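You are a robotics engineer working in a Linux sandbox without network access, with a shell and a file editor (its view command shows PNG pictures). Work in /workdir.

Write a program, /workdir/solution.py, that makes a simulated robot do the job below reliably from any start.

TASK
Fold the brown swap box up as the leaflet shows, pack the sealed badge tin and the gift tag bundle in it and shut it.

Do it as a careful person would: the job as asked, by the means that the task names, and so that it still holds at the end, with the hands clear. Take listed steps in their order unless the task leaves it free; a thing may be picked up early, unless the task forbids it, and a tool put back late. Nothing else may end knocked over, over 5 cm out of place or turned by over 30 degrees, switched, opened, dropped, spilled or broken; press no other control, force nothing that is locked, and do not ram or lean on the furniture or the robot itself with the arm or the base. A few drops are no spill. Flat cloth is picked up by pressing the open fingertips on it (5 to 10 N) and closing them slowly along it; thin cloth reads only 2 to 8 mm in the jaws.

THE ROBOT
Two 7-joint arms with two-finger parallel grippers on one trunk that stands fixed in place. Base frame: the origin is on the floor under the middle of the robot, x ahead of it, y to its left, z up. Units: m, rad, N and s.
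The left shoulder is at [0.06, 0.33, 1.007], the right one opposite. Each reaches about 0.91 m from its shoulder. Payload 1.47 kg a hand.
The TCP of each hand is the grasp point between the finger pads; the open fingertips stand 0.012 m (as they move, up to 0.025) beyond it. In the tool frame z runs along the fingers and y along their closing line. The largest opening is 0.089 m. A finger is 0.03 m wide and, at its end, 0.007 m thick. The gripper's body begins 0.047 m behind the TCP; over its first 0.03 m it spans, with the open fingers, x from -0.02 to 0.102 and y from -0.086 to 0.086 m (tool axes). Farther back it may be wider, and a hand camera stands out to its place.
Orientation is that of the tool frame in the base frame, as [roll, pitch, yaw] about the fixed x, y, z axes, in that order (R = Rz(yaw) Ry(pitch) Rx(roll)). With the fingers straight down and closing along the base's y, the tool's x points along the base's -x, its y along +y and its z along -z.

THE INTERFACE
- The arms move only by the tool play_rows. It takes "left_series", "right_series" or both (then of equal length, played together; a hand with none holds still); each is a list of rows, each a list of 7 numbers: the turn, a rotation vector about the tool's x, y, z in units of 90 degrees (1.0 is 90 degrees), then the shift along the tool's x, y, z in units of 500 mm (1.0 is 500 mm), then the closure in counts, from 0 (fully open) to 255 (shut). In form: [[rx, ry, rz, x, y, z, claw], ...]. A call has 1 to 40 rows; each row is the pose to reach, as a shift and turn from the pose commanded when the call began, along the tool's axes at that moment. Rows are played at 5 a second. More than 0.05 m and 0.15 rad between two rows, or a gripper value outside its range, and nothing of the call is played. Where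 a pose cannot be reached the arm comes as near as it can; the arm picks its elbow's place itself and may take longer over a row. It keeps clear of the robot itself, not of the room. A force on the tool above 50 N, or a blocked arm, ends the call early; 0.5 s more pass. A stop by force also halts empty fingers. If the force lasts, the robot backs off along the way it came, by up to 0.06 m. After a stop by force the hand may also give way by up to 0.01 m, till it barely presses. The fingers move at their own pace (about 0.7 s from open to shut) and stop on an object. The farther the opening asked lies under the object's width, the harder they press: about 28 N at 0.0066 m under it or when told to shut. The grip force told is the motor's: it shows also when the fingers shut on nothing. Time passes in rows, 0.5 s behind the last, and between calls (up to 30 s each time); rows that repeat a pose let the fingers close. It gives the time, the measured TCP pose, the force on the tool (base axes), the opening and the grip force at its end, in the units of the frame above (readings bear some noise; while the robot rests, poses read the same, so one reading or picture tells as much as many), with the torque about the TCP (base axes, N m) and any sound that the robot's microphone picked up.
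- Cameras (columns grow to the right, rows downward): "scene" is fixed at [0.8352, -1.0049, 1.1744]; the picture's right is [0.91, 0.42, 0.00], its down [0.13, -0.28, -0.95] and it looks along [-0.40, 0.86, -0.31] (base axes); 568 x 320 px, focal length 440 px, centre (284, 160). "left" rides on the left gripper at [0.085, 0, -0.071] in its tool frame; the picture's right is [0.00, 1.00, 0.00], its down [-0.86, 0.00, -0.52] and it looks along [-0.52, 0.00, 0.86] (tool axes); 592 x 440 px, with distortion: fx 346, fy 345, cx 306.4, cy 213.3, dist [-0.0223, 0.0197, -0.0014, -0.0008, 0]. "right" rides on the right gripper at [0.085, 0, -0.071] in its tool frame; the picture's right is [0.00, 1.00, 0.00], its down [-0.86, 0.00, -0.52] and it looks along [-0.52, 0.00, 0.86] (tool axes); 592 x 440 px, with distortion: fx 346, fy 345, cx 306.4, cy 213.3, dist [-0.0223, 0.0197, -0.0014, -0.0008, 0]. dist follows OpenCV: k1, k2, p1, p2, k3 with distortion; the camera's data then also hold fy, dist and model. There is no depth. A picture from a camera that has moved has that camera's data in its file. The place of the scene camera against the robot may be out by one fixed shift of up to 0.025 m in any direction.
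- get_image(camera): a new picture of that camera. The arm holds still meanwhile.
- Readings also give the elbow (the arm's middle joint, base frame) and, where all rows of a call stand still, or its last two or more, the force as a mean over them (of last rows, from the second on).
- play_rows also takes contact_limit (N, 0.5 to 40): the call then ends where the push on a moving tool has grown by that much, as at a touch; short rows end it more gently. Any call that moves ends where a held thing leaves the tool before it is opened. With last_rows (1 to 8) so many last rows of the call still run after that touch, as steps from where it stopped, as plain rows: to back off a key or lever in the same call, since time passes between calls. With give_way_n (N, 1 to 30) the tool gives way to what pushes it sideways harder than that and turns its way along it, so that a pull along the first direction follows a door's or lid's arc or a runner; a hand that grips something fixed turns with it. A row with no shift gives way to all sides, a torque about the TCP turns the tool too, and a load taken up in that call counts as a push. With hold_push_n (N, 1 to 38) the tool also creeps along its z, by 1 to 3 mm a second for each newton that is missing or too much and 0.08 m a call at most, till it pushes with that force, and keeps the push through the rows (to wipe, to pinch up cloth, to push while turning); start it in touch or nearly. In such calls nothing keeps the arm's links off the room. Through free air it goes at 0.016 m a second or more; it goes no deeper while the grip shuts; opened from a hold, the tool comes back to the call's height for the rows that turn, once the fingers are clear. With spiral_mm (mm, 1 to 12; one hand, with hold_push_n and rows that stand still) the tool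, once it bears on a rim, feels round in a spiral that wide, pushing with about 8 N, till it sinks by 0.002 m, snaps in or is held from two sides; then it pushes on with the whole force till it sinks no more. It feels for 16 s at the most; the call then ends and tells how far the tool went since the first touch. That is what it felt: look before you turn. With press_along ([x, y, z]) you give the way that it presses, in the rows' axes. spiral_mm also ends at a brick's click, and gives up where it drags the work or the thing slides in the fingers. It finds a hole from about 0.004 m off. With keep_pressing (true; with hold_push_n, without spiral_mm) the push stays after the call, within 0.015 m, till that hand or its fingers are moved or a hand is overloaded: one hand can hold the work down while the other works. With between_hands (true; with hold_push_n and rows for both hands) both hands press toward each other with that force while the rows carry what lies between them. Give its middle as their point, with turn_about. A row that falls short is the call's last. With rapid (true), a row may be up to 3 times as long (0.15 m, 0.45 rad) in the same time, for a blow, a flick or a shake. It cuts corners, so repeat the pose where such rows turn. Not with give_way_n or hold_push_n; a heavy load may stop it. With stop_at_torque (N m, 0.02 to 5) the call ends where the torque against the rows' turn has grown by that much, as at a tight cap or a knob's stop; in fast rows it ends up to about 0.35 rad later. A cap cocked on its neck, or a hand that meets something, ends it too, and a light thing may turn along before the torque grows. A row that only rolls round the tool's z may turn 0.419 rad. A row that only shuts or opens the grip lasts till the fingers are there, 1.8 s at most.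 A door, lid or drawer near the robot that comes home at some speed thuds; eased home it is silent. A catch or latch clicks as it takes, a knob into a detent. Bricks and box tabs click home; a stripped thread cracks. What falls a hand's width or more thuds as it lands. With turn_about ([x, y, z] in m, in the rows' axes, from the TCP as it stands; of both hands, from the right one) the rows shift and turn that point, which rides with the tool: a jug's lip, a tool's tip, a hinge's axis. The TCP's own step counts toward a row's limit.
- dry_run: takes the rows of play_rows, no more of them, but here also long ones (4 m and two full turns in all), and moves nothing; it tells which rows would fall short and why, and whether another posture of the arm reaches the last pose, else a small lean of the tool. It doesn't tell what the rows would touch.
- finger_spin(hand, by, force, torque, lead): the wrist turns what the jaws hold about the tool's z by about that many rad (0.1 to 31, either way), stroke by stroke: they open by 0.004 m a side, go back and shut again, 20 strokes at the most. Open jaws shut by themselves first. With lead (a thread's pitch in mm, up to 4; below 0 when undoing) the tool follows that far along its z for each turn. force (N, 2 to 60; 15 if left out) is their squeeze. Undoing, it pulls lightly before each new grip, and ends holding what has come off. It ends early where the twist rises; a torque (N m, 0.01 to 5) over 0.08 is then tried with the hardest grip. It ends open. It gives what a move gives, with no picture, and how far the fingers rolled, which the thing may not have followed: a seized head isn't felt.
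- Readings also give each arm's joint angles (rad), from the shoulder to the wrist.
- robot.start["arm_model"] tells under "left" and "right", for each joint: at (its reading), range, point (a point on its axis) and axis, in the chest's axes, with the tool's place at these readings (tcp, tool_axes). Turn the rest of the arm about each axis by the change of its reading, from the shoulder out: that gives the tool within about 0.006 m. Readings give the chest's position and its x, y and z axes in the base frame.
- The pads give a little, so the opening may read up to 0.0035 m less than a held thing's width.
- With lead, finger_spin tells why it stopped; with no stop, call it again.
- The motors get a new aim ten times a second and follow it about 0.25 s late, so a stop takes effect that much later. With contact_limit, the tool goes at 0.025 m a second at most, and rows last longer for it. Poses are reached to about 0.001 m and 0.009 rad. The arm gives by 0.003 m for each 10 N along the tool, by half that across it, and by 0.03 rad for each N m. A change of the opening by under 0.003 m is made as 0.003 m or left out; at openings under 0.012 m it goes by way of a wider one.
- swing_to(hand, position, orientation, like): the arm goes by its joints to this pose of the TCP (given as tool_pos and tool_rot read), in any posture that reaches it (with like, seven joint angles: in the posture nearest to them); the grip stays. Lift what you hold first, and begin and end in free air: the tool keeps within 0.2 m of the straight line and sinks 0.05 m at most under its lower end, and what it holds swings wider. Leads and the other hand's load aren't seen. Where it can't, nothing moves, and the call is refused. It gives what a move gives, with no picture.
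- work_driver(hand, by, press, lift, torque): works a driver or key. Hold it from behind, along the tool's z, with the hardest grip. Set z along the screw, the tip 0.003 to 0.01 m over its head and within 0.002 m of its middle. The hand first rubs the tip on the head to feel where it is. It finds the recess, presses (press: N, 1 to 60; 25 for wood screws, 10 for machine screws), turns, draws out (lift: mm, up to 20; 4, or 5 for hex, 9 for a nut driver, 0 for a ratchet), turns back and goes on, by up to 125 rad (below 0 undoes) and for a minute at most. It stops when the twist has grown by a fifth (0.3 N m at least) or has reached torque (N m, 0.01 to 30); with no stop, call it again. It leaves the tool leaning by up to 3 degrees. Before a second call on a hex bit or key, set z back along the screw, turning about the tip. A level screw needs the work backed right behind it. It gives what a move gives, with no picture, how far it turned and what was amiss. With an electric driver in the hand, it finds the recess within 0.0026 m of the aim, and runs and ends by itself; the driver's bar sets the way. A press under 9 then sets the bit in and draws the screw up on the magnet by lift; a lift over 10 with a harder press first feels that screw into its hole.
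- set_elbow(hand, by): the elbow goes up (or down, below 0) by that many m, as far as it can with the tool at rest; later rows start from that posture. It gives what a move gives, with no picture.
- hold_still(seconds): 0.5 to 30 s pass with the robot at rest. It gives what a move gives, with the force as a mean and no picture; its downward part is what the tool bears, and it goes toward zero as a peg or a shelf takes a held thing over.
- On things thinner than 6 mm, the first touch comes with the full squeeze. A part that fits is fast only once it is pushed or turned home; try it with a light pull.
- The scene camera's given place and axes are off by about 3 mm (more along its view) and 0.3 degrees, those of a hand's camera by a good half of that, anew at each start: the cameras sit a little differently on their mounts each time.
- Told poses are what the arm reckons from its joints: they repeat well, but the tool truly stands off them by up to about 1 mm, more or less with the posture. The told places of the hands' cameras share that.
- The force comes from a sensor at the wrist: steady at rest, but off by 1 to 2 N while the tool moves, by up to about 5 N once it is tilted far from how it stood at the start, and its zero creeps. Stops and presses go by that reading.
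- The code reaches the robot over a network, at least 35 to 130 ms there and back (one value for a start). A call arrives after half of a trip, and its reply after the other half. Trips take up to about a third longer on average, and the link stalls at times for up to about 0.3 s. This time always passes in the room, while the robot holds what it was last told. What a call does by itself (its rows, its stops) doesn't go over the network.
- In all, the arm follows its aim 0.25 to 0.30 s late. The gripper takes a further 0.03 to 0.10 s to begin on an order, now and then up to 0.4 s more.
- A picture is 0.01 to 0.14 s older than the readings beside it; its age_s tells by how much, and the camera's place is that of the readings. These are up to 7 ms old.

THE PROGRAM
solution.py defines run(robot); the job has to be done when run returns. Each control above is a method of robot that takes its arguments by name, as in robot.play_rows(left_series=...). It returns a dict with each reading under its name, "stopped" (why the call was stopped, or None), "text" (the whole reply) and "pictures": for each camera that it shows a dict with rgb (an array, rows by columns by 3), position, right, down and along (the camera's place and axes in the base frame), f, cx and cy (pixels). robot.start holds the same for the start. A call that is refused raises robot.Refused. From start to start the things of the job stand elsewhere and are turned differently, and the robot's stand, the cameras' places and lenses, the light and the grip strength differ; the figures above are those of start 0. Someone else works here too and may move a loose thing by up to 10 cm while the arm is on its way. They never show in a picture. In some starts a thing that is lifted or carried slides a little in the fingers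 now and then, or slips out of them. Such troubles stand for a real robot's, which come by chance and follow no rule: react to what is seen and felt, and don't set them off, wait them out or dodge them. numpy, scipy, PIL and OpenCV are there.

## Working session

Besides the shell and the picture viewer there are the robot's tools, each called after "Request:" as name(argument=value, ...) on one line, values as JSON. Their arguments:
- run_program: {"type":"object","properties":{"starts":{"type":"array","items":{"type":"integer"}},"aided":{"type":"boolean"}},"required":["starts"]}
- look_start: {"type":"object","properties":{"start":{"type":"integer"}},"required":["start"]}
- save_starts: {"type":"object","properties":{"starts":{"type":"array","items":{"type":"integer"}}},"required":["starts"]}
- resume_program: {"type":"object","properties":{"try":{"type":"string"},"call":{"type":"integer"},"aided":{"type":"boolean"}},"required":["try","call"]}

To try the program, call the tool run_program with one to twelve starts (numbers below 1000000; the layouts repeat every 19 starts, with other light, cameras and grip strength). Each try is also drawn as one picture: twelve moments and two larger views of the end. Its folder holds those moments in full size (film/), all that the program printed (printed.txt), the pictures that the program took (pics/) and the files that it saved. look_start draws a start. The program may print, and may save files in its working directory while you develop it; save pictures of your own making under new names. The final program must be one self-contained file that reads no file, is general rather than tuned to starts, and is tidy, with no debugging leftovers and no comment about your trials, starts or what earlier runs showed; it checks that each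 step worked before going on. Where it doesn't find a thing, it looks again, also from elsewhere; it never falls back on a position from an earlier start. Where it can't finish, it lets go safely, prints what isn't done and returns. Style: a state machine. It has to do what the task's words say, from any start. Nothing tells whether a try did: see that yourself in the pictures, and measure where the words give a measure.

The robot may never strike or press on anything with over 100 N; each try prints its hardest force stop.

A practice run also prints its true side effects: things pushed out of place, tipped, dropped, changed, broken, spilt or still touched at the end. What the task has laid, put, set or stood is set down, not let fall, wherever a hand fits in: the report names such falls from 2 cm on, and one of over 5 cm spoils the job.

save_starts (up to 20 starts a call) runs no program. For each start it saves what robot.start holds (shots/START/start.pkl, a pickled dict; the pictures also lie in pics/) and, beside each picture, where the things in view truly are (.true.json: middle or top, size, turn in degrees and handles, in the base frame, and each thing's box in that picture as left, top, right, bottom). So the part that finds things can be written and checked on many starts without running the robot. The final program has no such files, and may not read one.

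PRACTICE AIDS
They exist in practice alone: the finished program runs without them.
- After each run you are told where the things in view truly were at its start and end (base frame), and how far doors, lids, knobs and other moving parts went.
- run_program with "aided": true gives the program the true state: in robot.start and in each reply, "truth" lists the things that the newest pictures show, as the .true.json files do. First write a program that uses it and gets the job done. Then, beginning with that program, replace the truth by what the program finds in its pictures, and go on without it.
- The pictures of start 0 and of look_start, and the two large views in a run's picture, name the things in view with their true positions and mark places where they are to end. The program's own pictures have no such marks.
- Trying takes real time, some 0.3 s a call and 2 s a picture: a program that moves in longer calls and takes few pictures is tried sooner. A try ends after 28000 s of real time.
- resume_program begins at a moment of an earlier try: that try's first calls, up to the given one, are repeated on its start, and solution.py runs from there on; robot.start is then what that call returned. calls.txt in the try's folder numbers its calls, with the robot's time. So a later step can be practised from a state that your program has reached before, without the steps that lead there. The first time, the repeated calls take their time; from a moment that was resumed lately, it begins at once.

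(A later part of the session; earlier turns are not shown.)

```bash
cd /workdir; cat dev/src/p0_head.py dev/src/p8_job.py
```

```text
"""Fold the swap box as its leaflet shows, pack the tin and the tags, and shut it.

Lengths on the box are in mm and angles in degrees; the base frame is in m. The box
frame has its origin under the middle of the box's floor, y toward the lid, z up.
"""
import contextlib
import copy
import enum
import itertools
import re
from collections import namedtuple
from functools import cached_property, partial

import cv2
import numpy as np
from scipy import linalg, ndimage
from scipy.spatial.transform import Rotation

HANDS = ("left", "right")
X, Y, Z = np.eye(3)
TABLE_Z = 0.735


class Trouble(Exception):
    """A step did not go as it should."""


class OutOfReach(Trouble):
    """An arm could not get to a pose."""


# ---------------------------------------------------------------- geometry

def sind(a):
    return np.sin(np.radians(a))


def cosd(a):
    return np.cos(np.radians(a))


def polar(a):
    return np.array([cosd(a), sind(a)])


def wrap(a):
    return (a + 180) % 360 - 180


def norm(v):
    return np.linalg.norm(v, axis=-1)


def dot(a, b):
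    return (a * b).sum(-1)


def unit(v):
    v = np.asarray(v, float)
    return v / np.maximum(norm(v), 1e-9)[..., None]


def across(v, axis):
    """The part of v at right angles to a unit axis."""
    return v - axis * dot(v, axis)[..., None]


def turn(axis, angle):
    """Rotation matrices about an axis, for one angle or many."""
    return Rotation.from_rotvec(np.multiply.outer(np.radians(angle), axis)).as_matrix()


def rotvec(R):
    return Rotation.from_matrix(R).as_rotvec()


# ---------------------------------------------------------------- the job

Step = namedtuple("Step", "name plan work creases done")
Transfer = namedtuple("Transfer", "cost grasp thing goal")
LOOKOUTS = [np.array([x, y, TABLE_Z]) for x, y in
            ((0.5, 0.3), (0.5, -0.3), (0.75, 0.16), (0.75, -0.2), (0.55, -0.6), (0.55, 0.55), (0.35, 0))]


def is_locked(box):
    return box["front"] > 80 and box["rim"] > 60


def steps():
    """The leaflet's steps, then the packing and the shutting. done tells from the box whether a step holds."""
    def side(s):
        name = sided("side", s)
        return Step(f"fold the {'right' if s > 0 else 'left'} side up", partial(side_plan, s=s),
                    partial(fold_side, s=s), {name: span(0, 96)}, lambda box: box[name] > 50)

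    def ears(end, name):
        names = [sided(name, s) for s in SIDES]
        return Step(f"fold the {name}s in", partial(ears_plan, end=end), partial(fold_ears, end=end),
                    {n: span(0, 90, 10) for n in names}, lambda box: all(box[n] > 60 for n in names))

    def wing(s):
        name = sided("wing", s)
        return Step(f"fold the {'right' if s > 0 else 'left'} wing", partial(wing_plan, s=s), partial(fold_wing, s=s),
                    {name: span(0, 102)}, lambda box: box[name] > 78)

    return [
        side(-1), side(1), ears(FRONT, "front ear"), ears(BACK, "back ear"),
        Step("raise the front wall", front_plan, lift_front, {"front": span(0, 66), "inner": span(0, 66)},
             lambda box: box["front"] > 25),
        Step("roll the inner wall in", lock_plan, lock_front, {}, is_locked),
        Step("press the tabs home", lambda hands, box: seat_plan(hands[FRONT]), seat_front, {}, None),
        Step("raise the back wall", back_plan, raise_back, {"back": span(0, 60, 4), "lid": span(0, 40, 4)},
             lambda box: box["back"] > 24),
        wing(-1), wing(1),
        Step("fold the flap", flap_plan, fold_flap, {"lid": span(0, 40, 4), "flap": span(0, 90)},
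             lambda box: box["flap"] > 30),
        Step("pack the tags", None, "tags", {}, None),
        Step("pack the tin", None, "tin", {}, None),
        Step("shut the lid", shut_plan, shut_lid,
             {"lid": span(2, 92, 3), "back": span(28, 88, 3), "flap": span(-24, 84)},
             lambda box: box["back"] + box["lid"] > 172),
    ]


class State(enum.Enum):
    SURVEY = enum.auto()
    ARRANGE = enum.auto()
    WORK = enum.auto()
    INSPECT = enum.auto()
    RECOVER = enum.auto()
    FINISH = enum.auto()
    END = enum.auto()


class Job(Bench):
    """Each state is a method that returns the next state."""

    MOST_TROUBLES = 7
    MOST_ROUNDS = 220

    def __init__(self, robot):
        super().__init__(robot)
        self.todo = steps()
        self.hands, self.heading, self.slot_side = {}, 0, 1
        self.troubles = self.moves = self.setbacks = 0
        self.before, self.finished = None, False
        self.carrying = None
        self.packed = set()
        self.shunned = []

    def run(self):
        state, rounds = State.SURVEY, 0
        while state is not State.END:
            rounds += 1
            if rounds > self.MOST_ROUNDS and state is State.ARRANGE:
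                state = State.FINISH
            try:
                state = getattr(self, state.name.lower())()
            except Trouble as trouble:
                self.troubles += 1
                if isinstance(trouble, OutOfReach) and state is State.WORK:
                    self.shunned.append(self.box)
                print(f"Trying to {self.todo[0].name if self.todo else 'finish'}: {trouble}")
                state = State.RECOVER

    def overview(self):
        views = []
        for hand in HANDS:
            side = np.sign(SHOULDER[hand][1])
            self.parked.add(other(hand))
            self.fly(hand, camera_at(np.array([330, side * 360, 1310]), np.array([630, side * 220, 735]), -X))
            views.append(self.rig.view(hand))
        self.parked.clear()
        return views

    def spot_things(self, views, kinds):
        seen = {kind: thing for kind in kinds if (thing := spot_thing(self.eyes, views, kind))}
        self.things.update({kind: surer(self.things.get(kind), thing) for kind, thing in seen.items()})
        return set(seen)

    def survey(self):
        views = self.overview()
        box = self.eyes.search(views, Box(0.55, -0.1), 0.45, np.arange(0, 360, 5))
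        fit = self.eyes.fit(views, box, POSE_SLACK)
        if fit.match < 0.5:
            raise Trouble("the blank is not to be seen")
        self.box = fit.box
        self.spot_things(views, KINDS)
        self.planner = Planner(Room(self.eyes, views, self.box, self.things.values()))
        for hand in HANDS:
            views += [self.picture(hand, self.middle(), aside, distance=410, tilt=22) for aside in (-50, 50)]
        fit = self.eyes.fit(views, self.box, POSE_SLACK)
        self.box = fit.box
        self.eyes.learn(fit)
        self.spot_things(views, KINDS)
        self.planner = Planner(Room(self.eyes, views, self.box, self.things.values()))
        self.heading = 0 if cosd(self.box["yaw"]) > 0 else 180
        self.hands = dict(zip((BACK, FRONT), HANDS[::-1] if self.heading else HANDS))
        for kind in KINDS:
            self.locate(kind)
        return State.ARRANGE

    def loose(self):
        return [thing for kind, thing in self.things.items() if kind not in self.packed]

    def support(self):
        """What has to lie over the table: the floor, and a finger's place beside each edge that is yet to be lifted."""
        flat = [n for n in ("side-", "side+", "inner") if self.box[n] < 15]
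        return np.vstack([CORNERS[name] + 22 * PANELS[name].outward for name in ["floor", *flat]]) * [1, 1, 0]

    def arrange(self):
        """Make room for the next step: put the things aside and slide the box to where the arms work well."""
        step = self.todo[0]
        if step.plan is None or self.moves >= 4:
            return State.WORK
        plans = [s.plan(self.hands, self.box) for s in self.todo if s.plan]
        goal = self.planner.place(self.box, plans, self.support(), self.loose(), self.heading, self.shunned)
        swept = np.vstack([box.cloud() for box in between(self.box, goal or self.box)])
        cost, chosen = self.planner.choose(plans[0], goal or self.box)
        for thing in self.loose():
            if thing.gap(swept) < 0.02 or self.planner.choose(plans[0], goal or self.box, thing.balls)[0] > cost + 2:
                self.moves += 1
                keep_clear = np.vstack([swept[::9], low_points(chosen, goal or self.box)])
                self.transfer(partial(self.way_aside, thing.kind, keep_clear))
                return State.INSPECT
        if not goal:
            return State.WORK
        self.moves += 1
        (self.slide if max(self.box["side-"], self.box["side+"]) > 50 else self.drag)(goal)
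        return State.INSPECT

    def drag(self, goal):
        """Slide the blank with both hands pressing on it, far enough apart to turn it."""
        options = []
        for hand in HANDS:
            rated = [(self.planner.choose(way, BASE)[0], way) for way in drag_ways(hand, self.box, goal)]
            options.append([(cost, way, arm_balls(hand, way.legs["slide"][::4])[..., :3])
                            for cost, way in sorted(rated, key=lambda r: r[0])[:50]])

        def cost(pair):
            (cost_a, a, balls_a), (cost_b, b, balls_b) = pair
            return (cost_a + cost_b + excess(-norm(a.spot - b.spot), -260, 35)
                    + excess(-arms_gap(balls_a, balls_b).min(), -0.06, 0.008))

        pair = min(itertools.product(*options), key=cost)
        if cost(pair) > 100:
            raise Trouble("the hands cannot both reach the blank")
        rig, paths = self.rig, {way.hand: way.legs["slide"] for _, way, _ in pair}
        for hand, path in paths.items():
            self.fly(hand, path[0])
            self.busy.add(hand)
            rig.go(hand, shifted(path[0], 8 * Z))
            rig.go(hand, shifted(path[0], -12 * Z), step=3, contact_limit=4)
            paths[hand] = [pose._replace(p=pose.p + rig.aim[hand].p - path[0].p) for pose in path[:1] * 4 + path]
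        rig.play(paths, step=12, spin=5, hold_push_n=7)
        self.box = goal
        for hand in HANDS:
            self.let_up(hand)

    def slide(self, goal):
        way = self.choose(slide_ways(self.box, goal), BASE)
        self.grip_wall(way.grip)
        self.rig.go(way.hand, *way.legs["slide"], step=15, spin=5)
        self.box = goal
        self.release_wall(way.hand)

    def work(self):
        step = self.todo[0]
        self.before = {name: self.box[name] for name in HINGES}
        if step.plan:
            loose = np.vstack([np.zeros((0, 4))] + [thing.balls for thing in self.loose()])
            step.work(self, self.choose(step.plan(self.hands, self.box), self.box, loose, 200))
        else:
            self.pack(step.work)
        self.finished = True
        return State.INSPECT

    def inspect(self):
        """Look at the box with both hands off it, and go on to the next step if this one holds."""
        step = self.todo[0]
        views = [self.picture(hand, self.middle()) for hand in sorted(HANDS, key=lambda h: h in self.parked)]
        shutting = step.work is shut_lid
        guesses = [self.before] * bool(self.before) + [SPRUNG] * int(self.box["rim"] > 20) + AJAR * shutting
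        self.measure(views, step.creases if self.before else {}, guesses)
        seen = self.spot_things(views, KINDS)
        finished, self.finished, self.before = self.finished, False, None
        undone = [kind for kind in seen & self.packed if not self.is_packed(kind)]
        if "front" in self.fixed and not is_locked(self.box):
            self.fixed = {"rim"}
            undone += [lock_front, seat_front]
        if step.work is lock_front and self.box["front"] < 25:
            undone.append(lift_front)
        if shutting and self.box["flap"] < 30 and not step.done(self.box):
            undone.append(fold_flap)
        if undone:
            self.todo[:0] = [s for s in steps() if s.work in undone]
            self.setbacks += 1
            return State.ARRANGE if self.setbacks < 5 else State.FINISH
        if step.plan is None:
            held = finished and self.is_packed(step.work)
        else:
            held = step.done(self.box) if step.done else finished
        if held:
            self.todo.pop(0)
            self.troubles, self.moves, self.shunned, self.last_alarm = 0, 0, [], None
        elif finished and (step.plan or self.moves > 2):
            self.troubles += 1
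            print(f"The try to {step.name} did not hold.")
        if not self.todo or self.troubles > self.MOST_TROUBLES:
            return State.FINISH
        return State.ARRANGE

    def recover(self):
        if self.troubles > self.MOST_TROUBLES + 3:
            return State.FINISH
        if self.carrying:
            self.set_down(self.carrying)
        for hand in sorted(HANDS, key=lambda h: h in self.busy):
            with contextlib.suppress(Trouble):
                self.withdraw(hand)
        if self.troubles > self.MOST_TROUBLES or not self.todo:
            return State.FINISH
        return State.INSPECT if self.hands else State.SURVEY

    def finish(self):
        for hand in HANDS:
            with contextlib.suppress(Trouble):
                self.park(hand)
        if self.todo:
            print("Not done: " + "; ".join(step.name for step in self.todo) + ".")
        else:
            print("The box is folded, packed and shut.")
        return State.END

    # the tin and the tags

    def is_packed(self, kind):
        """Whether a thing lies in the box, out of the way of the lid's wings and flap and of the other thing."""
        thing = self.things.get(kind)
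        inside = thing and (np.abs(self.box.to_box(thing.balls[:, :3])[:, :2]) + thing.balls[:, 3:] * 1000
                            < (71, 64)).all()
        if inside and kind == "tags" and "tin" not in self.packed:
            self.slot_side = np.sign(self.box.to_box(thing.origin)[0])
            inside = thing.gap(slots("tin", self.box, self.slot_side)[0].origin[None]) > 0.022
        (self.packed.add if inside else self.packed.discard)(kind)
        return inside

    def missing(self, kind):
        return kind not in self.things or self.things[kind].misfit == np.inf

    def locate(self, kind):
        """Where a thing lies. One that is missing is looked for round its last place, then all over the table."""
        last = [self.things[kind].origin] if kind in self.things else []
        for point, hand in itertools.product([*last, self.box.origin, *LOOKOUTS], HANDS):
            if self.missing(kind) and point[1] * np.sign(SHOULDER[hand][1]) > -0.15:
                self.spot_things([self.picture(hand, point, distance=430, tilt=25)], [kind])
        if self.missing(kind):
            raise Trouble(f"the {kind} cannot be seen")
        return self.things[kind]

    def around(self, kind):
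        return np.vstack([box_balls(self.box)] + [t.balls for k, t in self.things.items() if k != kind])

    def best_transfer(self, kind, goals, penalties, tilts):
        """The cheapest grasp that suits the thing, one of its goals and the route between them."""
        thing, planner = self.locate(kind), self.planner
        starts = [thing._replace(yaw=thing.yaw + a) for a in range(0, 360, 180 if kind == "tags" else 15)]
        twists = np.abs(wrap(np.subtract.outer([s.yaw for s in starts], [g.yaw for g in goals])))
        options = []
        for hand, tilt in itertools.product(HANDS, tilts):
            grasp = grasp_way(hand, kind, tilt)
            pick = planner.cost(grasp, *frames(starts), self.around(kind))
            put = planner.cost(grasp, *frames(goals)) + penalties - grasp.bias
            costs = pick[:, None] + put + twists / 180
            options += [Transfer(costs[i, j], grasp, starts[i], goals[j])
                        for i, j in zip(*np.unravel_index(np.argsort(costs, None)[:3], costs.shape))]
        best = None
        for option in sorted(options, key=lambda option: option.cost)[:15]:
            if best is None or option.cost < best.cost:
                strain, _ = planner.choose(carry_ways(*option[1:], self.box, planner.room), BASE)
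                option = option._replace(cost=option.cost + max(0, strain - 5) / 2)
                best = min(best or option, option, key=lambda option: option.cost)
        return best

    def way_aside(self, kind, keep_clear, hands=HANDS):
        """A transfer to bare table, away from these points but handy for these hands."""
        thing, room = self.locate(kind), self.planner.room
        spots = np.mgrid[0.26:0.76:0.025, -0.6:0.6:0.025, TABLE_Z:TABLE_Z + 0.001:1].reshape(3, -1).T
        spots = spots[(room.on_table(spots) > 0.07) & (room.clearance(spots + 0.02 * Z) > 0.075)]
        taken = np.vstack([keep_clear] + [t.balls[:, :3] for k, t in self.things.items() if k != kind])
        gap = norm((spots[:, None] - taken)[..., :2]).min(1)
        reach = np.min([norm((spots - SHOULDER[hand])[:, :2]) for hand in hands], 0)
        penalty = (excess(-gap, -0.14, 0.025) + excess(-gap, -0.08, 0.005) + excess(reach, 0.58, 0.03)
                   + 8 * norm(spots - thing.origin) + 4 * norm(spots - self.box.origin))
        best = np.argsort(penalty)[:40]
        if not len(best):
            raise Trouble("there is no bare place on the table")
        yaws = np.arange(0, 360, 30)
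        goals = [Thing(kind, spots[i], yaw) for i in best for yaw in yaws]
        return self.best_transfer(kind, goals, np.repeat(penalty[best], len(yaws)), (0, -15, 15, 30, 45, 58))

    def way_in(self, kind, goals):
        """A transfer straight into the box if one grasp allows it, or else to a handier place."""
        direct = self.best_transfer(kind, goals, 0, (0, -12, 12))
        if direct.cost < 13 * max(1, self.moves - 2):
            return direct
        ease = {hand: self.planner.cost(grasp_way(hand, kind, 0), *frames(goals)).min() for hand in HANDS}
        return self.way_aside(kind, self.box.cloud()[::9], [h for h in HANDS if ease[h] < min(ease.values()) + 5])

    def nudge(self, thing, goal):
        twist = wrap(2 * (goal.yaw - thing.yaw)) / 2 if thing.kind == "tags" else 0
        plan = nudge_plan(self.hands, self.box.to_box(thing.origin), self.box.to_box(goal.origin), twist)
        hold, way = self.choose(plan, self.box, limit=200)
        self.hold(hold, 14)
        self.approach(way, "over")
        self.follow(way, "down", 3, contact_limit=3)
        self.rig.push(way.hand, 6, -Z, self.leg(way, "slide"), step=2, spin=3)
        self.things[thing.kind] = goal
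        self.let_up(way.hand)
        self.park(way.hand)
        self.let_up(hold.hand)

    def pack(self, kind):
        x, y, _ = self.box.to_box(self.locate(kind).origin)
        inside = max(abs(x), abs(y)) < HALF
        if not self.packed:
            self.slot_side = 1 if x > (0 if inside else self.box.to_box(self.locate("tin").origin)[0]) else -1
        goals = slots(kind, self.box, self.slot_side)
        self.moves += 1
        if inside:
            self.nudge(self.things[kind], goals[0])
        else:
            self.transfer(partial(self.way_in, kind, goals))

    def sight(self, view, thing, floor_z):
        """The thing as a picture shows it, turned as near as can be to how it was thought to lie."""
        seen = spot_thing(self.eyes, [view], thing.kind, floor_z)
        twist = seen and (wrap(2 * (seen.yaw - thing.yaw)) / 2 if thing.kind == "tags" else 0)
        return seen and seen._replace(yaw=thing.yaw + twist)

    def transfer(self, choose):
        """Look at a thing from close by and carry it, choosing anew if it does not lie as was thought."""
        missed = None
        for _ in range(4):
            cost, grasp, thing, goal = choose()
            if cost > 80:
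                raise Trouble(f"the {thing.kind} cannot be reached")
            over = in_base(thing, grasp.legs["over"][0])
            self.fly(grasp.hand, over)
            self.rig.go(grasp.hand, over)
            seen = self.sight(self.rig.view(grasp.hand), thing, thing.origin[2])
            if not seen and not (missed and norm(missed.origin - thing.origin) < 0.01):
                self.things[thing.kind] = missed = thing._replace(misfit=np.inf)
                continue
            self.things[thing.kind] = seen = surer(thing, seen or thing)
            if norm(seen.origin - thing.origin) < 0.02 and abs(seen.yaw - thing.yaw) < 15:
                route = self.choose(carry_ways(grasp, seen, goal, self.box, self.planner.room), BASE, limit=160)
                if self.reach_for(grasp, seen):
                    self.take(grasp, seen)
                    return self.carry(route, seen, goal)
        raise Trouble(f"the {thing.kind} cannot be made out")

    def reach_for(self, way, thing):
        """Come down to just above a thing. Returns False if it is then seen to have been moved."""
        self.rig.go(way.hand, *(in_base(thing, pose) for pose in way.legs["down"][:-1]))
        seen = self.sight(self.rig.view(way.hand), thing, thing.origin[2])
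        moved = seen and seen.misfit < DOUBTFUL and (norm(seen.origin - thing.origin) > 0.009
                                                     or abs(seen.yaw - thing.yaw) > 15)
        if moved:
            self.things[thing.kind] = seen
        return not moved

    def take(self, way, thing):
        rig, hand, width = self.rig, way.hand, KINDS[thing.kind].width
        low = in_base(thing, way.legs["down"][-1])
        if rig.go(hand, low, step=5, contact_limit=6) and rig.aim[hand].p[2] > low.p[2] + 0.002:
            raise Trouble(f"the fingers landed on something beside the {thing.kind}")
        if abs(rig.grip(hand, width - 7) - (width - 1.5)) > 3.5:
            raise Trouble(f"the fingers missed the {thing.kind}")
        self.carrying = hand

    def holds(self, hand):
        return self.rig.pose(hand).width > self.rig.aim[hand].width + 2

    def carry(self, route, thing, goal):
        """Carry a thing to its goal. If that fails, bring it back, or note where it slipped out."""
        rig, hand = self.rig, route.hand
        path = [pose._replace(width=rig.aim[hand].width) for pose in route.legs["carry"]]
        try:
            rig.go(hand, *path, step=20, spin=6, carrying=True)
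            self.lower(hand, goal, route.heights[-1])
        except Trouble:
            here = rig.aim[hand]
            self.things[thing.kind] = thing._replace(origin=np.r_[here.p[:2], TABLE_Z], misfit=np.inf)
            if self.holds(hand):
                last = np.argmin([norm((pose.p - here.p)[:2]) + 0.02 * np.abs(pose.R - here.R).sum() for pose in path])
                rig.go(hand, here._replace(p=np.r_[here.p[:2], path[last].p[2]]), *path[last::-1],
                       step=20, spin=6, carrying=True)
                self.things[thing.kind] = thing
            raise
        self.things[thing.kind] = goal
        self.set_down(hand)

    def lower(self, hand, goal, height):
        """See how the thing sits in the fingers, bring it true over its goal and nearly down to it."""
        rig = self.rig
        view = rig.view(hand)
        held = self.sight(view, goal, height)
        if not self.holds(hand):
            raise Trouble(f"the {goal.kind} slipped out")
        if held and held.misfit < DOUBTFUL + 3 and norm((held.origin - goal.origin)[:2]) < 0.04:
            p, R, width = rig.aim[hand]
            twist = turn(Z, goal.yaw - held.yaw)
            rig.go(hand, Pose(goal.origin * [1, 1, 0] + held.origin * Z + twist @ (p - held.origin), twist @ R, width),
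                   carrying=True)
        low = shifted(rig.aim[hand], (goal.origin[2] + 0.012 - height) * 1000 * Z)
        if not self.is_in_place(view) or rig.go(hand, low, step=5, carrying=True, contact_limit=5):
            raise Trouble(f"the place for the {goal.kind} is not as it was")

    def set_down(self, hand):
        """Lower what the hand carries until it rests, then let go."""
        rig, self.carrying = self.rig, None
        if self.holds(hand):
            rig.go(hand, rig.aim[hand]._replace(p=np.r_[rig.aim[hand].p[:2], TABLE_Z + 0.008]), step=3, contact_limit=4)
            rig.grip(hand, rig.pose(hand).width + 14)
        self.let_up(hand)


def frames(things):
    return np.array([t.origin for t in things]), turn(Z, [t.yaw for t in things])


def run(robot):
    Job(robot).run()
```

View /workdir/runs/090_start35/film.png

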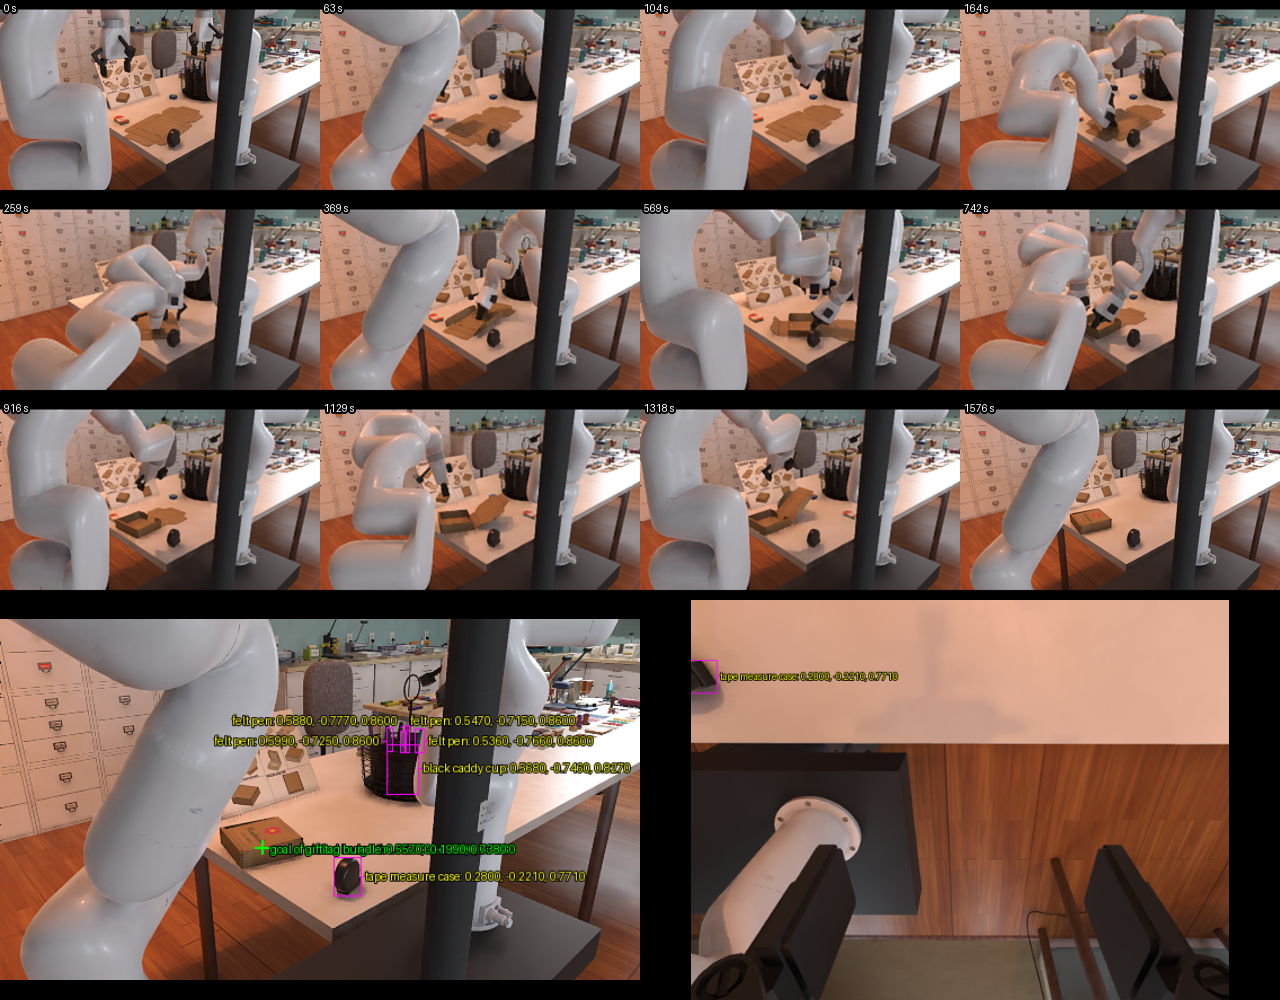

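```bash
cd /workdir; cat dev/src/p3_room.py dev/src/p5_plan.py
```

```text
# ---------------------------------------------------------------- the table and what stands on it

Kind = namedtuple("Kind", "colour_height width length fill")
KINDS = {"tags": Kind(16, 48, 80, 0.87), "tin": Kind(13, 54, 54, 0.72)}
DOUBTFUL = 12


class Thing(namedtuple("Thing", "kind origin yaw misfit", defaults=[0])):
    """The tin or the tags. Its frame stands under its middle, with x across its width.

    misfit tells by how many mm what was seen of it differs from its size and shape; it is infinite
    while the thing is missing from this place.
    """

    @property
    def axes(self):
        return turn(Z, self.yaw)

    @property
    def balls(self):
        spec = KINDS[self.kind]
        half = self.axes[:, 1] * (spec.length - spec.width) / 2000
        return np.c_[self.origin + np.outer([-1, 0, 1], half) + 0.004 * Z, np.full(3, spec.width / 2000 + 0.003)]

    def gap(self, points):
        """How far the nearest of these points is from it, seen from above."""
        return (norm((points[..., None, :] - self.balls[:, :3])[..., :2]) - self.balls[:, 3]).min((-1, -2))


def sightings(eyes, view, kind, floor_z):
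    """The patches in a picture that have a thing's colour and about its size."""
    spec = KINDS[kind]
    top = floor_z + spec.colour_height / 1000
    for mask in view.patches(kind):
        blobs, _ = ndimage.label(grown(mask, 1))
        found = []
        for label, region in enumerate(ndimage.find_objects(blobs), 1):
            rows, columns = np.nonzero(mask[region] & (blobs[region] == label))
            if len(rows) >= 20:
                pixels = np.c_[columns + region[1].start, rows + region[0].start]
                found.append(eyes.mounted(view).on_plane(pixels, top)[:, :2] * 1000)
        # The band round the tags cuts their colour in two, so pairs of patches are tried as well.
        for patches in [*itertools.combinations(found, 1), *itertools.combinations(found, 2)]:
            if norm(patches[0][0] - patches[-1][0]) > 2 * spec.length:
                continue
            points = np.vstack(patches).astype(np.float32)
            middle, sides, angle = cv2.minAreaRect(points)
            origin = np.array([middle[0] / 1000, middle[1] / 1000, floor_z])
            distance = norm(origin - view.eye) * 1000
            misfit = abs(min(sides) - spec.width) + abs(max(sides) - spec.length)
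            covered = len(points) * (distance / view.focal[0]) ** 2 / (spec.width * spec.length)
            if misfit < 20 and covered > 0.25 and distance < 1100:
                fill = cv2.contourArea(cv2.convexHull(points)) / (sides[0] * sides[1])
                yield Thing(kind, origin, angle + 90 * (sides[0] > sides[1]), misfit + 100 * max(0, spec.fill - fill))


def spot_thing(eyes, views, kind, floor_z=TABLE_Z):
    """The tin or the tags, where most pictures show it; None if none does."""
    seen = []
    for view in views:
        thing = min(sightings(eyes, view, kind, floor_z), key=lambda t: t.misfit, default=None)
        if thing:
            seen.append((thing, thing.misfit + 40 * norm(thing.origin - view.eye)))

    def doubt(entry):
        return entry[1] - 10 * sum(norm(entry[0].origin - thing.origin) < 0.02 for thing, _ in seen)

    return min(seen, key=doubt)[0] if seen else None


def surer(known, seen):
    """A thing that is only partly seen, about where it was known to be, is taken not to have moved."""
    doubtful = known and seen.misfit > max(DOUBTFUL, known.misfit)
    return known if doubtful and norm(seen.origin - known.origin) < 0.028 else seen


def depth_inside(mask):
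    """How many cells inside a mask each cell lies; below zero outside it."""
    return ndimage.distance_transform_edt(mask) - ndimage.distance_transform_edt(~mask)


class Room:
    """Where the table is bare, and how far any point is from what stands on it."""

    CELL = 0.008
    CORNER = np.array([0.1, -1.0, TABLE_Z])
    SIZE = (130, 210, 50)

    def __init__(self, eyes, views, box, things):
        cells = self.CORNER + np.indices((*self.SIZE[:2], 1))[:, :, :, 0].transpose(1, 2, 0) * self.CELL
        table = floor = np.zeros(self.SIZE[:2], bool)
        ahead = cells[..., 0] > 0.2
        clear = []
        for view in views:
            bare, wood = self.bare_pixels(eyes, view, box)
            table = table | eyes.seen(view, bare, cells) & ahead
            floor = floor | eyes.seen(view, wood, cells)
            clear.append(bare | wood)
        for thing in things:
            table |= norm((cells - thing.origin)[..., :2]) < KINDS[thing.kind].length / 2000 + 0.015
        hull = cv2.convexHull(np.argwhere(table)[:, ::-1].astype(np.int32))
        self.table = cv2.fillConvexPoly(np.zeros(table.shape, np.uint8), hull, 1) > 0
        standing = ~table & ~grown(floor, 1) & ahead & (self.table | (cells[..., 0] > 0.5))
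        standing = grown(shrunk(standing, 1), 1)
        column = cells[standing][:, None] + Z * self.CELL * np.arange(self.SIZE[2])[:, None]
        empty = np.any([eyes.seen(view, mask, column) for view, mask in zip(views, clear)], axis=0)
        layers = np.zeros(table.shape)
        layers[standing] = (np.cumsum(empty, axis=1) < 2).sum(1)
        layers = ndimage.grey_closing(layers, footprint=disc(5))
        solid = np.arange(self.SIZE[2]) < layers[..., None]
        self.distance = depth_inside(~solid) * self.CELL
        self.inset = depth_inside(self.table) * self.CELL

    @staticmethod
    def bare_pixels(eyes, view, box):
        """The even table top that joins on to the blank, with the blank; and the wooden floor."""
        slope = np.hypot(*np.gradient(view.light))
        even = view.pale & (slope < max(0.018, 3.5 * np.median(slope[view.pale])))
        blank = grown(eyes.silhouette(view, box), 2) & ~view.hidden
        parts, _ = ndimage.label(shrunk(even, 5))
        contact = np.bincount(parts[grown(blank, 12)], minlength=1)
        joined = np.isin(parts, np.nonzero(contact[1:] > 0.15 * contact[1:].sum())[0] + 1)
        return grown(joined, 7) | blank, grown(shrunk(grown(view.rusty, 1), 6), 6)

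    def lookup(self, field, points):
        index = ((points - self.CORNER) / self.CELL)[..., :field.ndim]
        return ndimage.map_coordinates(field, np.moveaxis(index, -1, 0), order=1, mode="nearest")

    def clearance(self, points):
        return self.lookup(self.distance, points) + np.maximum(0, points[..., 2] - TABLE_Z - self.SIZE[2] * self.CELL)

    def on_table(self, points):
        """How far inside the table's edge points lie."""
        return self.lookup(self.inset, points)


# ---------------------------------------------------------------- choosing how and where to work

PLACE = ("x", "y", "yaw")
MOVE_COST = 4
ARMS_APART = 0.035
BASE = Box(z=0.0)


def spread(points, count):
    """The indices, in order, of the last point and of those that lie farthest apart."""
    chosen = {len(points) - 1}
    distance = norm(points - points[-1])
    while len(chosen) < count and distance.max() > 0.004:
        chosen.add(distance.argmax())
        distance = np.minimum(distance, norm(points - points[distance.argmax()]))
    return sorted(chosen)


class Way:
    """One way for one hand to do a piece of work, as named legs of poses.

    A plan is a Way, a list of plans of which one is to be chosen, or a tuple of plans that are all needed.
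    """

    partner = None

    def __init__(self, hand, legs, bias=0.0, **facts):
        self.hand, self.legs, self.bias = hand, legs, bias
        self.__dict__.update(facts)
        poses = [pose for leg in legs.values() for pose in leg]
        p, R, width = (np.array(values) for values in zip(*poses))
        keys = spread(np.c_[p, p - HAND_LENGTH * R[..., 2], 0.1 * R[..., 0]], 14)
        self.p, self.R, self.width = p[keys], R[keys], width[keys]

    def balls(self, origins, axes, keys=slice(None)):
        return balls(self.hand, origins[:, None] + self.p[keys] @ np.swapaxes(axes, 1, 2), axes[:, None] @ self.R[keys],
                     self.width[keys])


def beside(partner, plan):
    """The plan, done while the other hand stays at the end of its way."""
    if not isinstance(plan, Way):
        return type(plan)(beside(partner, part) for part in plan)
    way = copy.copy(plan)
    way.partner = partner
    return way


def held(holds, *work):
    return [(hold, *beside(hold, work)) for hold in holds]


def low_points(plan, frame):
    """Where a chosen plan brings any part of an arm near the table."""
    if not isinstance(plan, Way):
        return np.vstack([low_points(part, frame) for part in plan])
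    centres = plan.balls(frame.origin[None], frame.axes[None])[0]
    return centres[centres[..., 2] - BALL_RADII < TABLE_Z + 0.045]


def excess(value, limit, scale):
    return (np.maximum(value - limit, 0) / scale) ** 2


class Planner:
    """Rates plans by how hard they are on the arm and how near they come to anything. Below 5 is at ease."""

    def __init__(self, room):
        self.room = room

    def strains(self, way, origins, axes, obstacles):
        """What speaks against a way in each of many frames. obstacles are balls, as rows of x, y, z, radius."""
        centres, joints, wrist = way.balls(origins, axes)
        span = norm(wrist - SHOULDER[way.hand])
        rolls = np.abs(np.unwrap(joints[..., 4::2], period=360, axis=1))
        terms = {"reach": excess(span, 0.62, 0.01) + excess(span, 0.643, 0.001) + excess(joints[..., 3], 165, 5),
                 "wrist": excess(-joints[..., 5], -22, 7) + excess(joints[..., 5], 160, 7),
                 "roll": excess(rolls, 155, 7) + excess(rolls, 172, 2),
                 "table": excess(BALL_RADII + TABLE_Z - centres[..., 2], -0.008, 0.004)[..., FINGER_BALLS:],
                 "trunk": excess(BALL_RADII + 0.2 - centres[..., 0], 0, 0.01) * (centres[..., 2] < 0.9)}
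        if way.partner:
            gap = arms_gap(centres, way.partner.balls(origins, axes, slice(-1, None))[0])
            terms["arms"] = excess(-gap, -ARMS_APART, 0.005)
        if self.room:
            terms["room"] = excess(np.minimum(BALL_RADII - self.room.clearance(centres), 0.03), -0.015, 0.007)
        if len(obstacles):
            gap = (norm(centres[..., None, :] - obstacles[:, :3]) - obstacles[:, 3]).min(-1) - BALL_RADII
            terms["obstacles"] = excess(-gap, -0.01, 0.005)
        return {name: term.reshape(len(origins), -1).max(1) for name, term in terms.items()}

    def cost(self, plan, origins, axes, obstacles=()):
        if isinstance(plan, Way):
            return plan.bias + sum(self.strains(plan, origins, axes, obstacles).values())
        costs = [self.cost(part, origins, axes, obstacles) for part in plan]
        return np.min(costs, 0) if isinstance(plan, list) else np.sum(costs, 0)

    def choose(self, plan, frame, obstacles=()):
        """The cost of a plan in one frame, and the plan with its choices made."""
        if isinstance(plan, Way):
            return self.cost(plan, frame.origin[None], frame.axes[None], obstacles)[0], plan
        parts = [self.choose(part, frame, obstacles) for part in plan]
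        if isinstance(plan, list):
            return min(parts, key=lambda part: part[0])
        return sum(part[0] for part in parts), tuple(part[1] for part in parts)

    def standing_cost(self, box, origins, axes, support):
        """The cost of the box itself standing in each frame, with these points of it over the table."""
        def placed(points):
            return origins[:, None] + points / 1000 @ np.swapaxes(axes, 1, 2)

        return (excess(-self.room.clearance(placed(self.outline(box))).min(1), -0.022, 0.006)
                + excess(-self.room.on_table(placed(support)).min(1), -0.012, 0.004))

    def place(self, box, plans, support, things, heading, shunned):
        """A better place for the box, for the first of these plans and if it can for the rest; None if it may stay."""
        grid = np.mgrid[0.3:0.72:0.015, -0.5:0.25:0.015, heading - 56:heading + 57:7].reshape(3, -1).T
        places = np.vstack([[box["x"], box["y"], box["yaw"]], grid])
        origins, axes = np.c_[places[:, :2], np.full(len(places), box["z"])], turn(Z, places[:, 2])

        def distance(other_box):
            return 15 * norm(origins - other_box.origin) + np.abs(wrap(places[:, 2] - other_box["yaw"])) / 25

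        total = self.standing_cost(box, origins, axes, support) + sum(20 * (distance(b) < 0.6) for b in shunned)
        stay = total[0] + excess(abs(wrap(box["yaw"] - heading)), 60, 4) + self.choose(plans[0], box)[0]
        if stay < MOVE_COST:
            return None
        total += distance(box)
        alive = 1 + np.argsort(total[1:])[:2500]
        total[alive] += self.cost(plans[0], origins[alive], axes[alive])
        now = total - distance(box)
        alive = alive[now[alive] < stay - MOVE_COST / 2]
        if not len(alive):
            return None
        alive = alive[np.argsort(total[alive])[:400]]
        for k, plan in enumerate(plans[1:6]):
            total[alive] += 0.4 * 0.85 ** k * np.minimum(self.cost(plan, origins[alive], axes[alive]), 10)
        outline = self.outline(box)
        start = min(self.room.clearance(box.to_base(outline)).min(), 0.012)
        for i in alive:
            swept = np.vstack([b.to_base(outline) for b in between(box, box.but(dict(zip(PLACE, places[i]))))])
            total[i] += excess(-self.room.clearance(swept).min(), -start, 0.004)
            total[i] += sum(1.5 * (thing.gap(swept) < 0.03) for thing in things)
        return box.but(dict(zip(PLACE, places[alive[np.argmin(total[alive])]])))

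    @staticmethod
    def outline(box):
        points = np.vstack(box.folded(EDGE_POINTS))[::7]
        return np.c_[points[:, :2], np.maximum(points[:, 2], 20)]


def between(a, b, count=8):
    """The box on its way from one place to another."""
    change = {"x": b["x"] - a["x"], "y": b["y"] - a["y"], "yaw": wrap(b["yaw"] - a["yaw"])}
    return [a.but({k: a[k] + t * change[k] for k in PLACE}) for t in np.linspace(0, 1, count + 1)]
```

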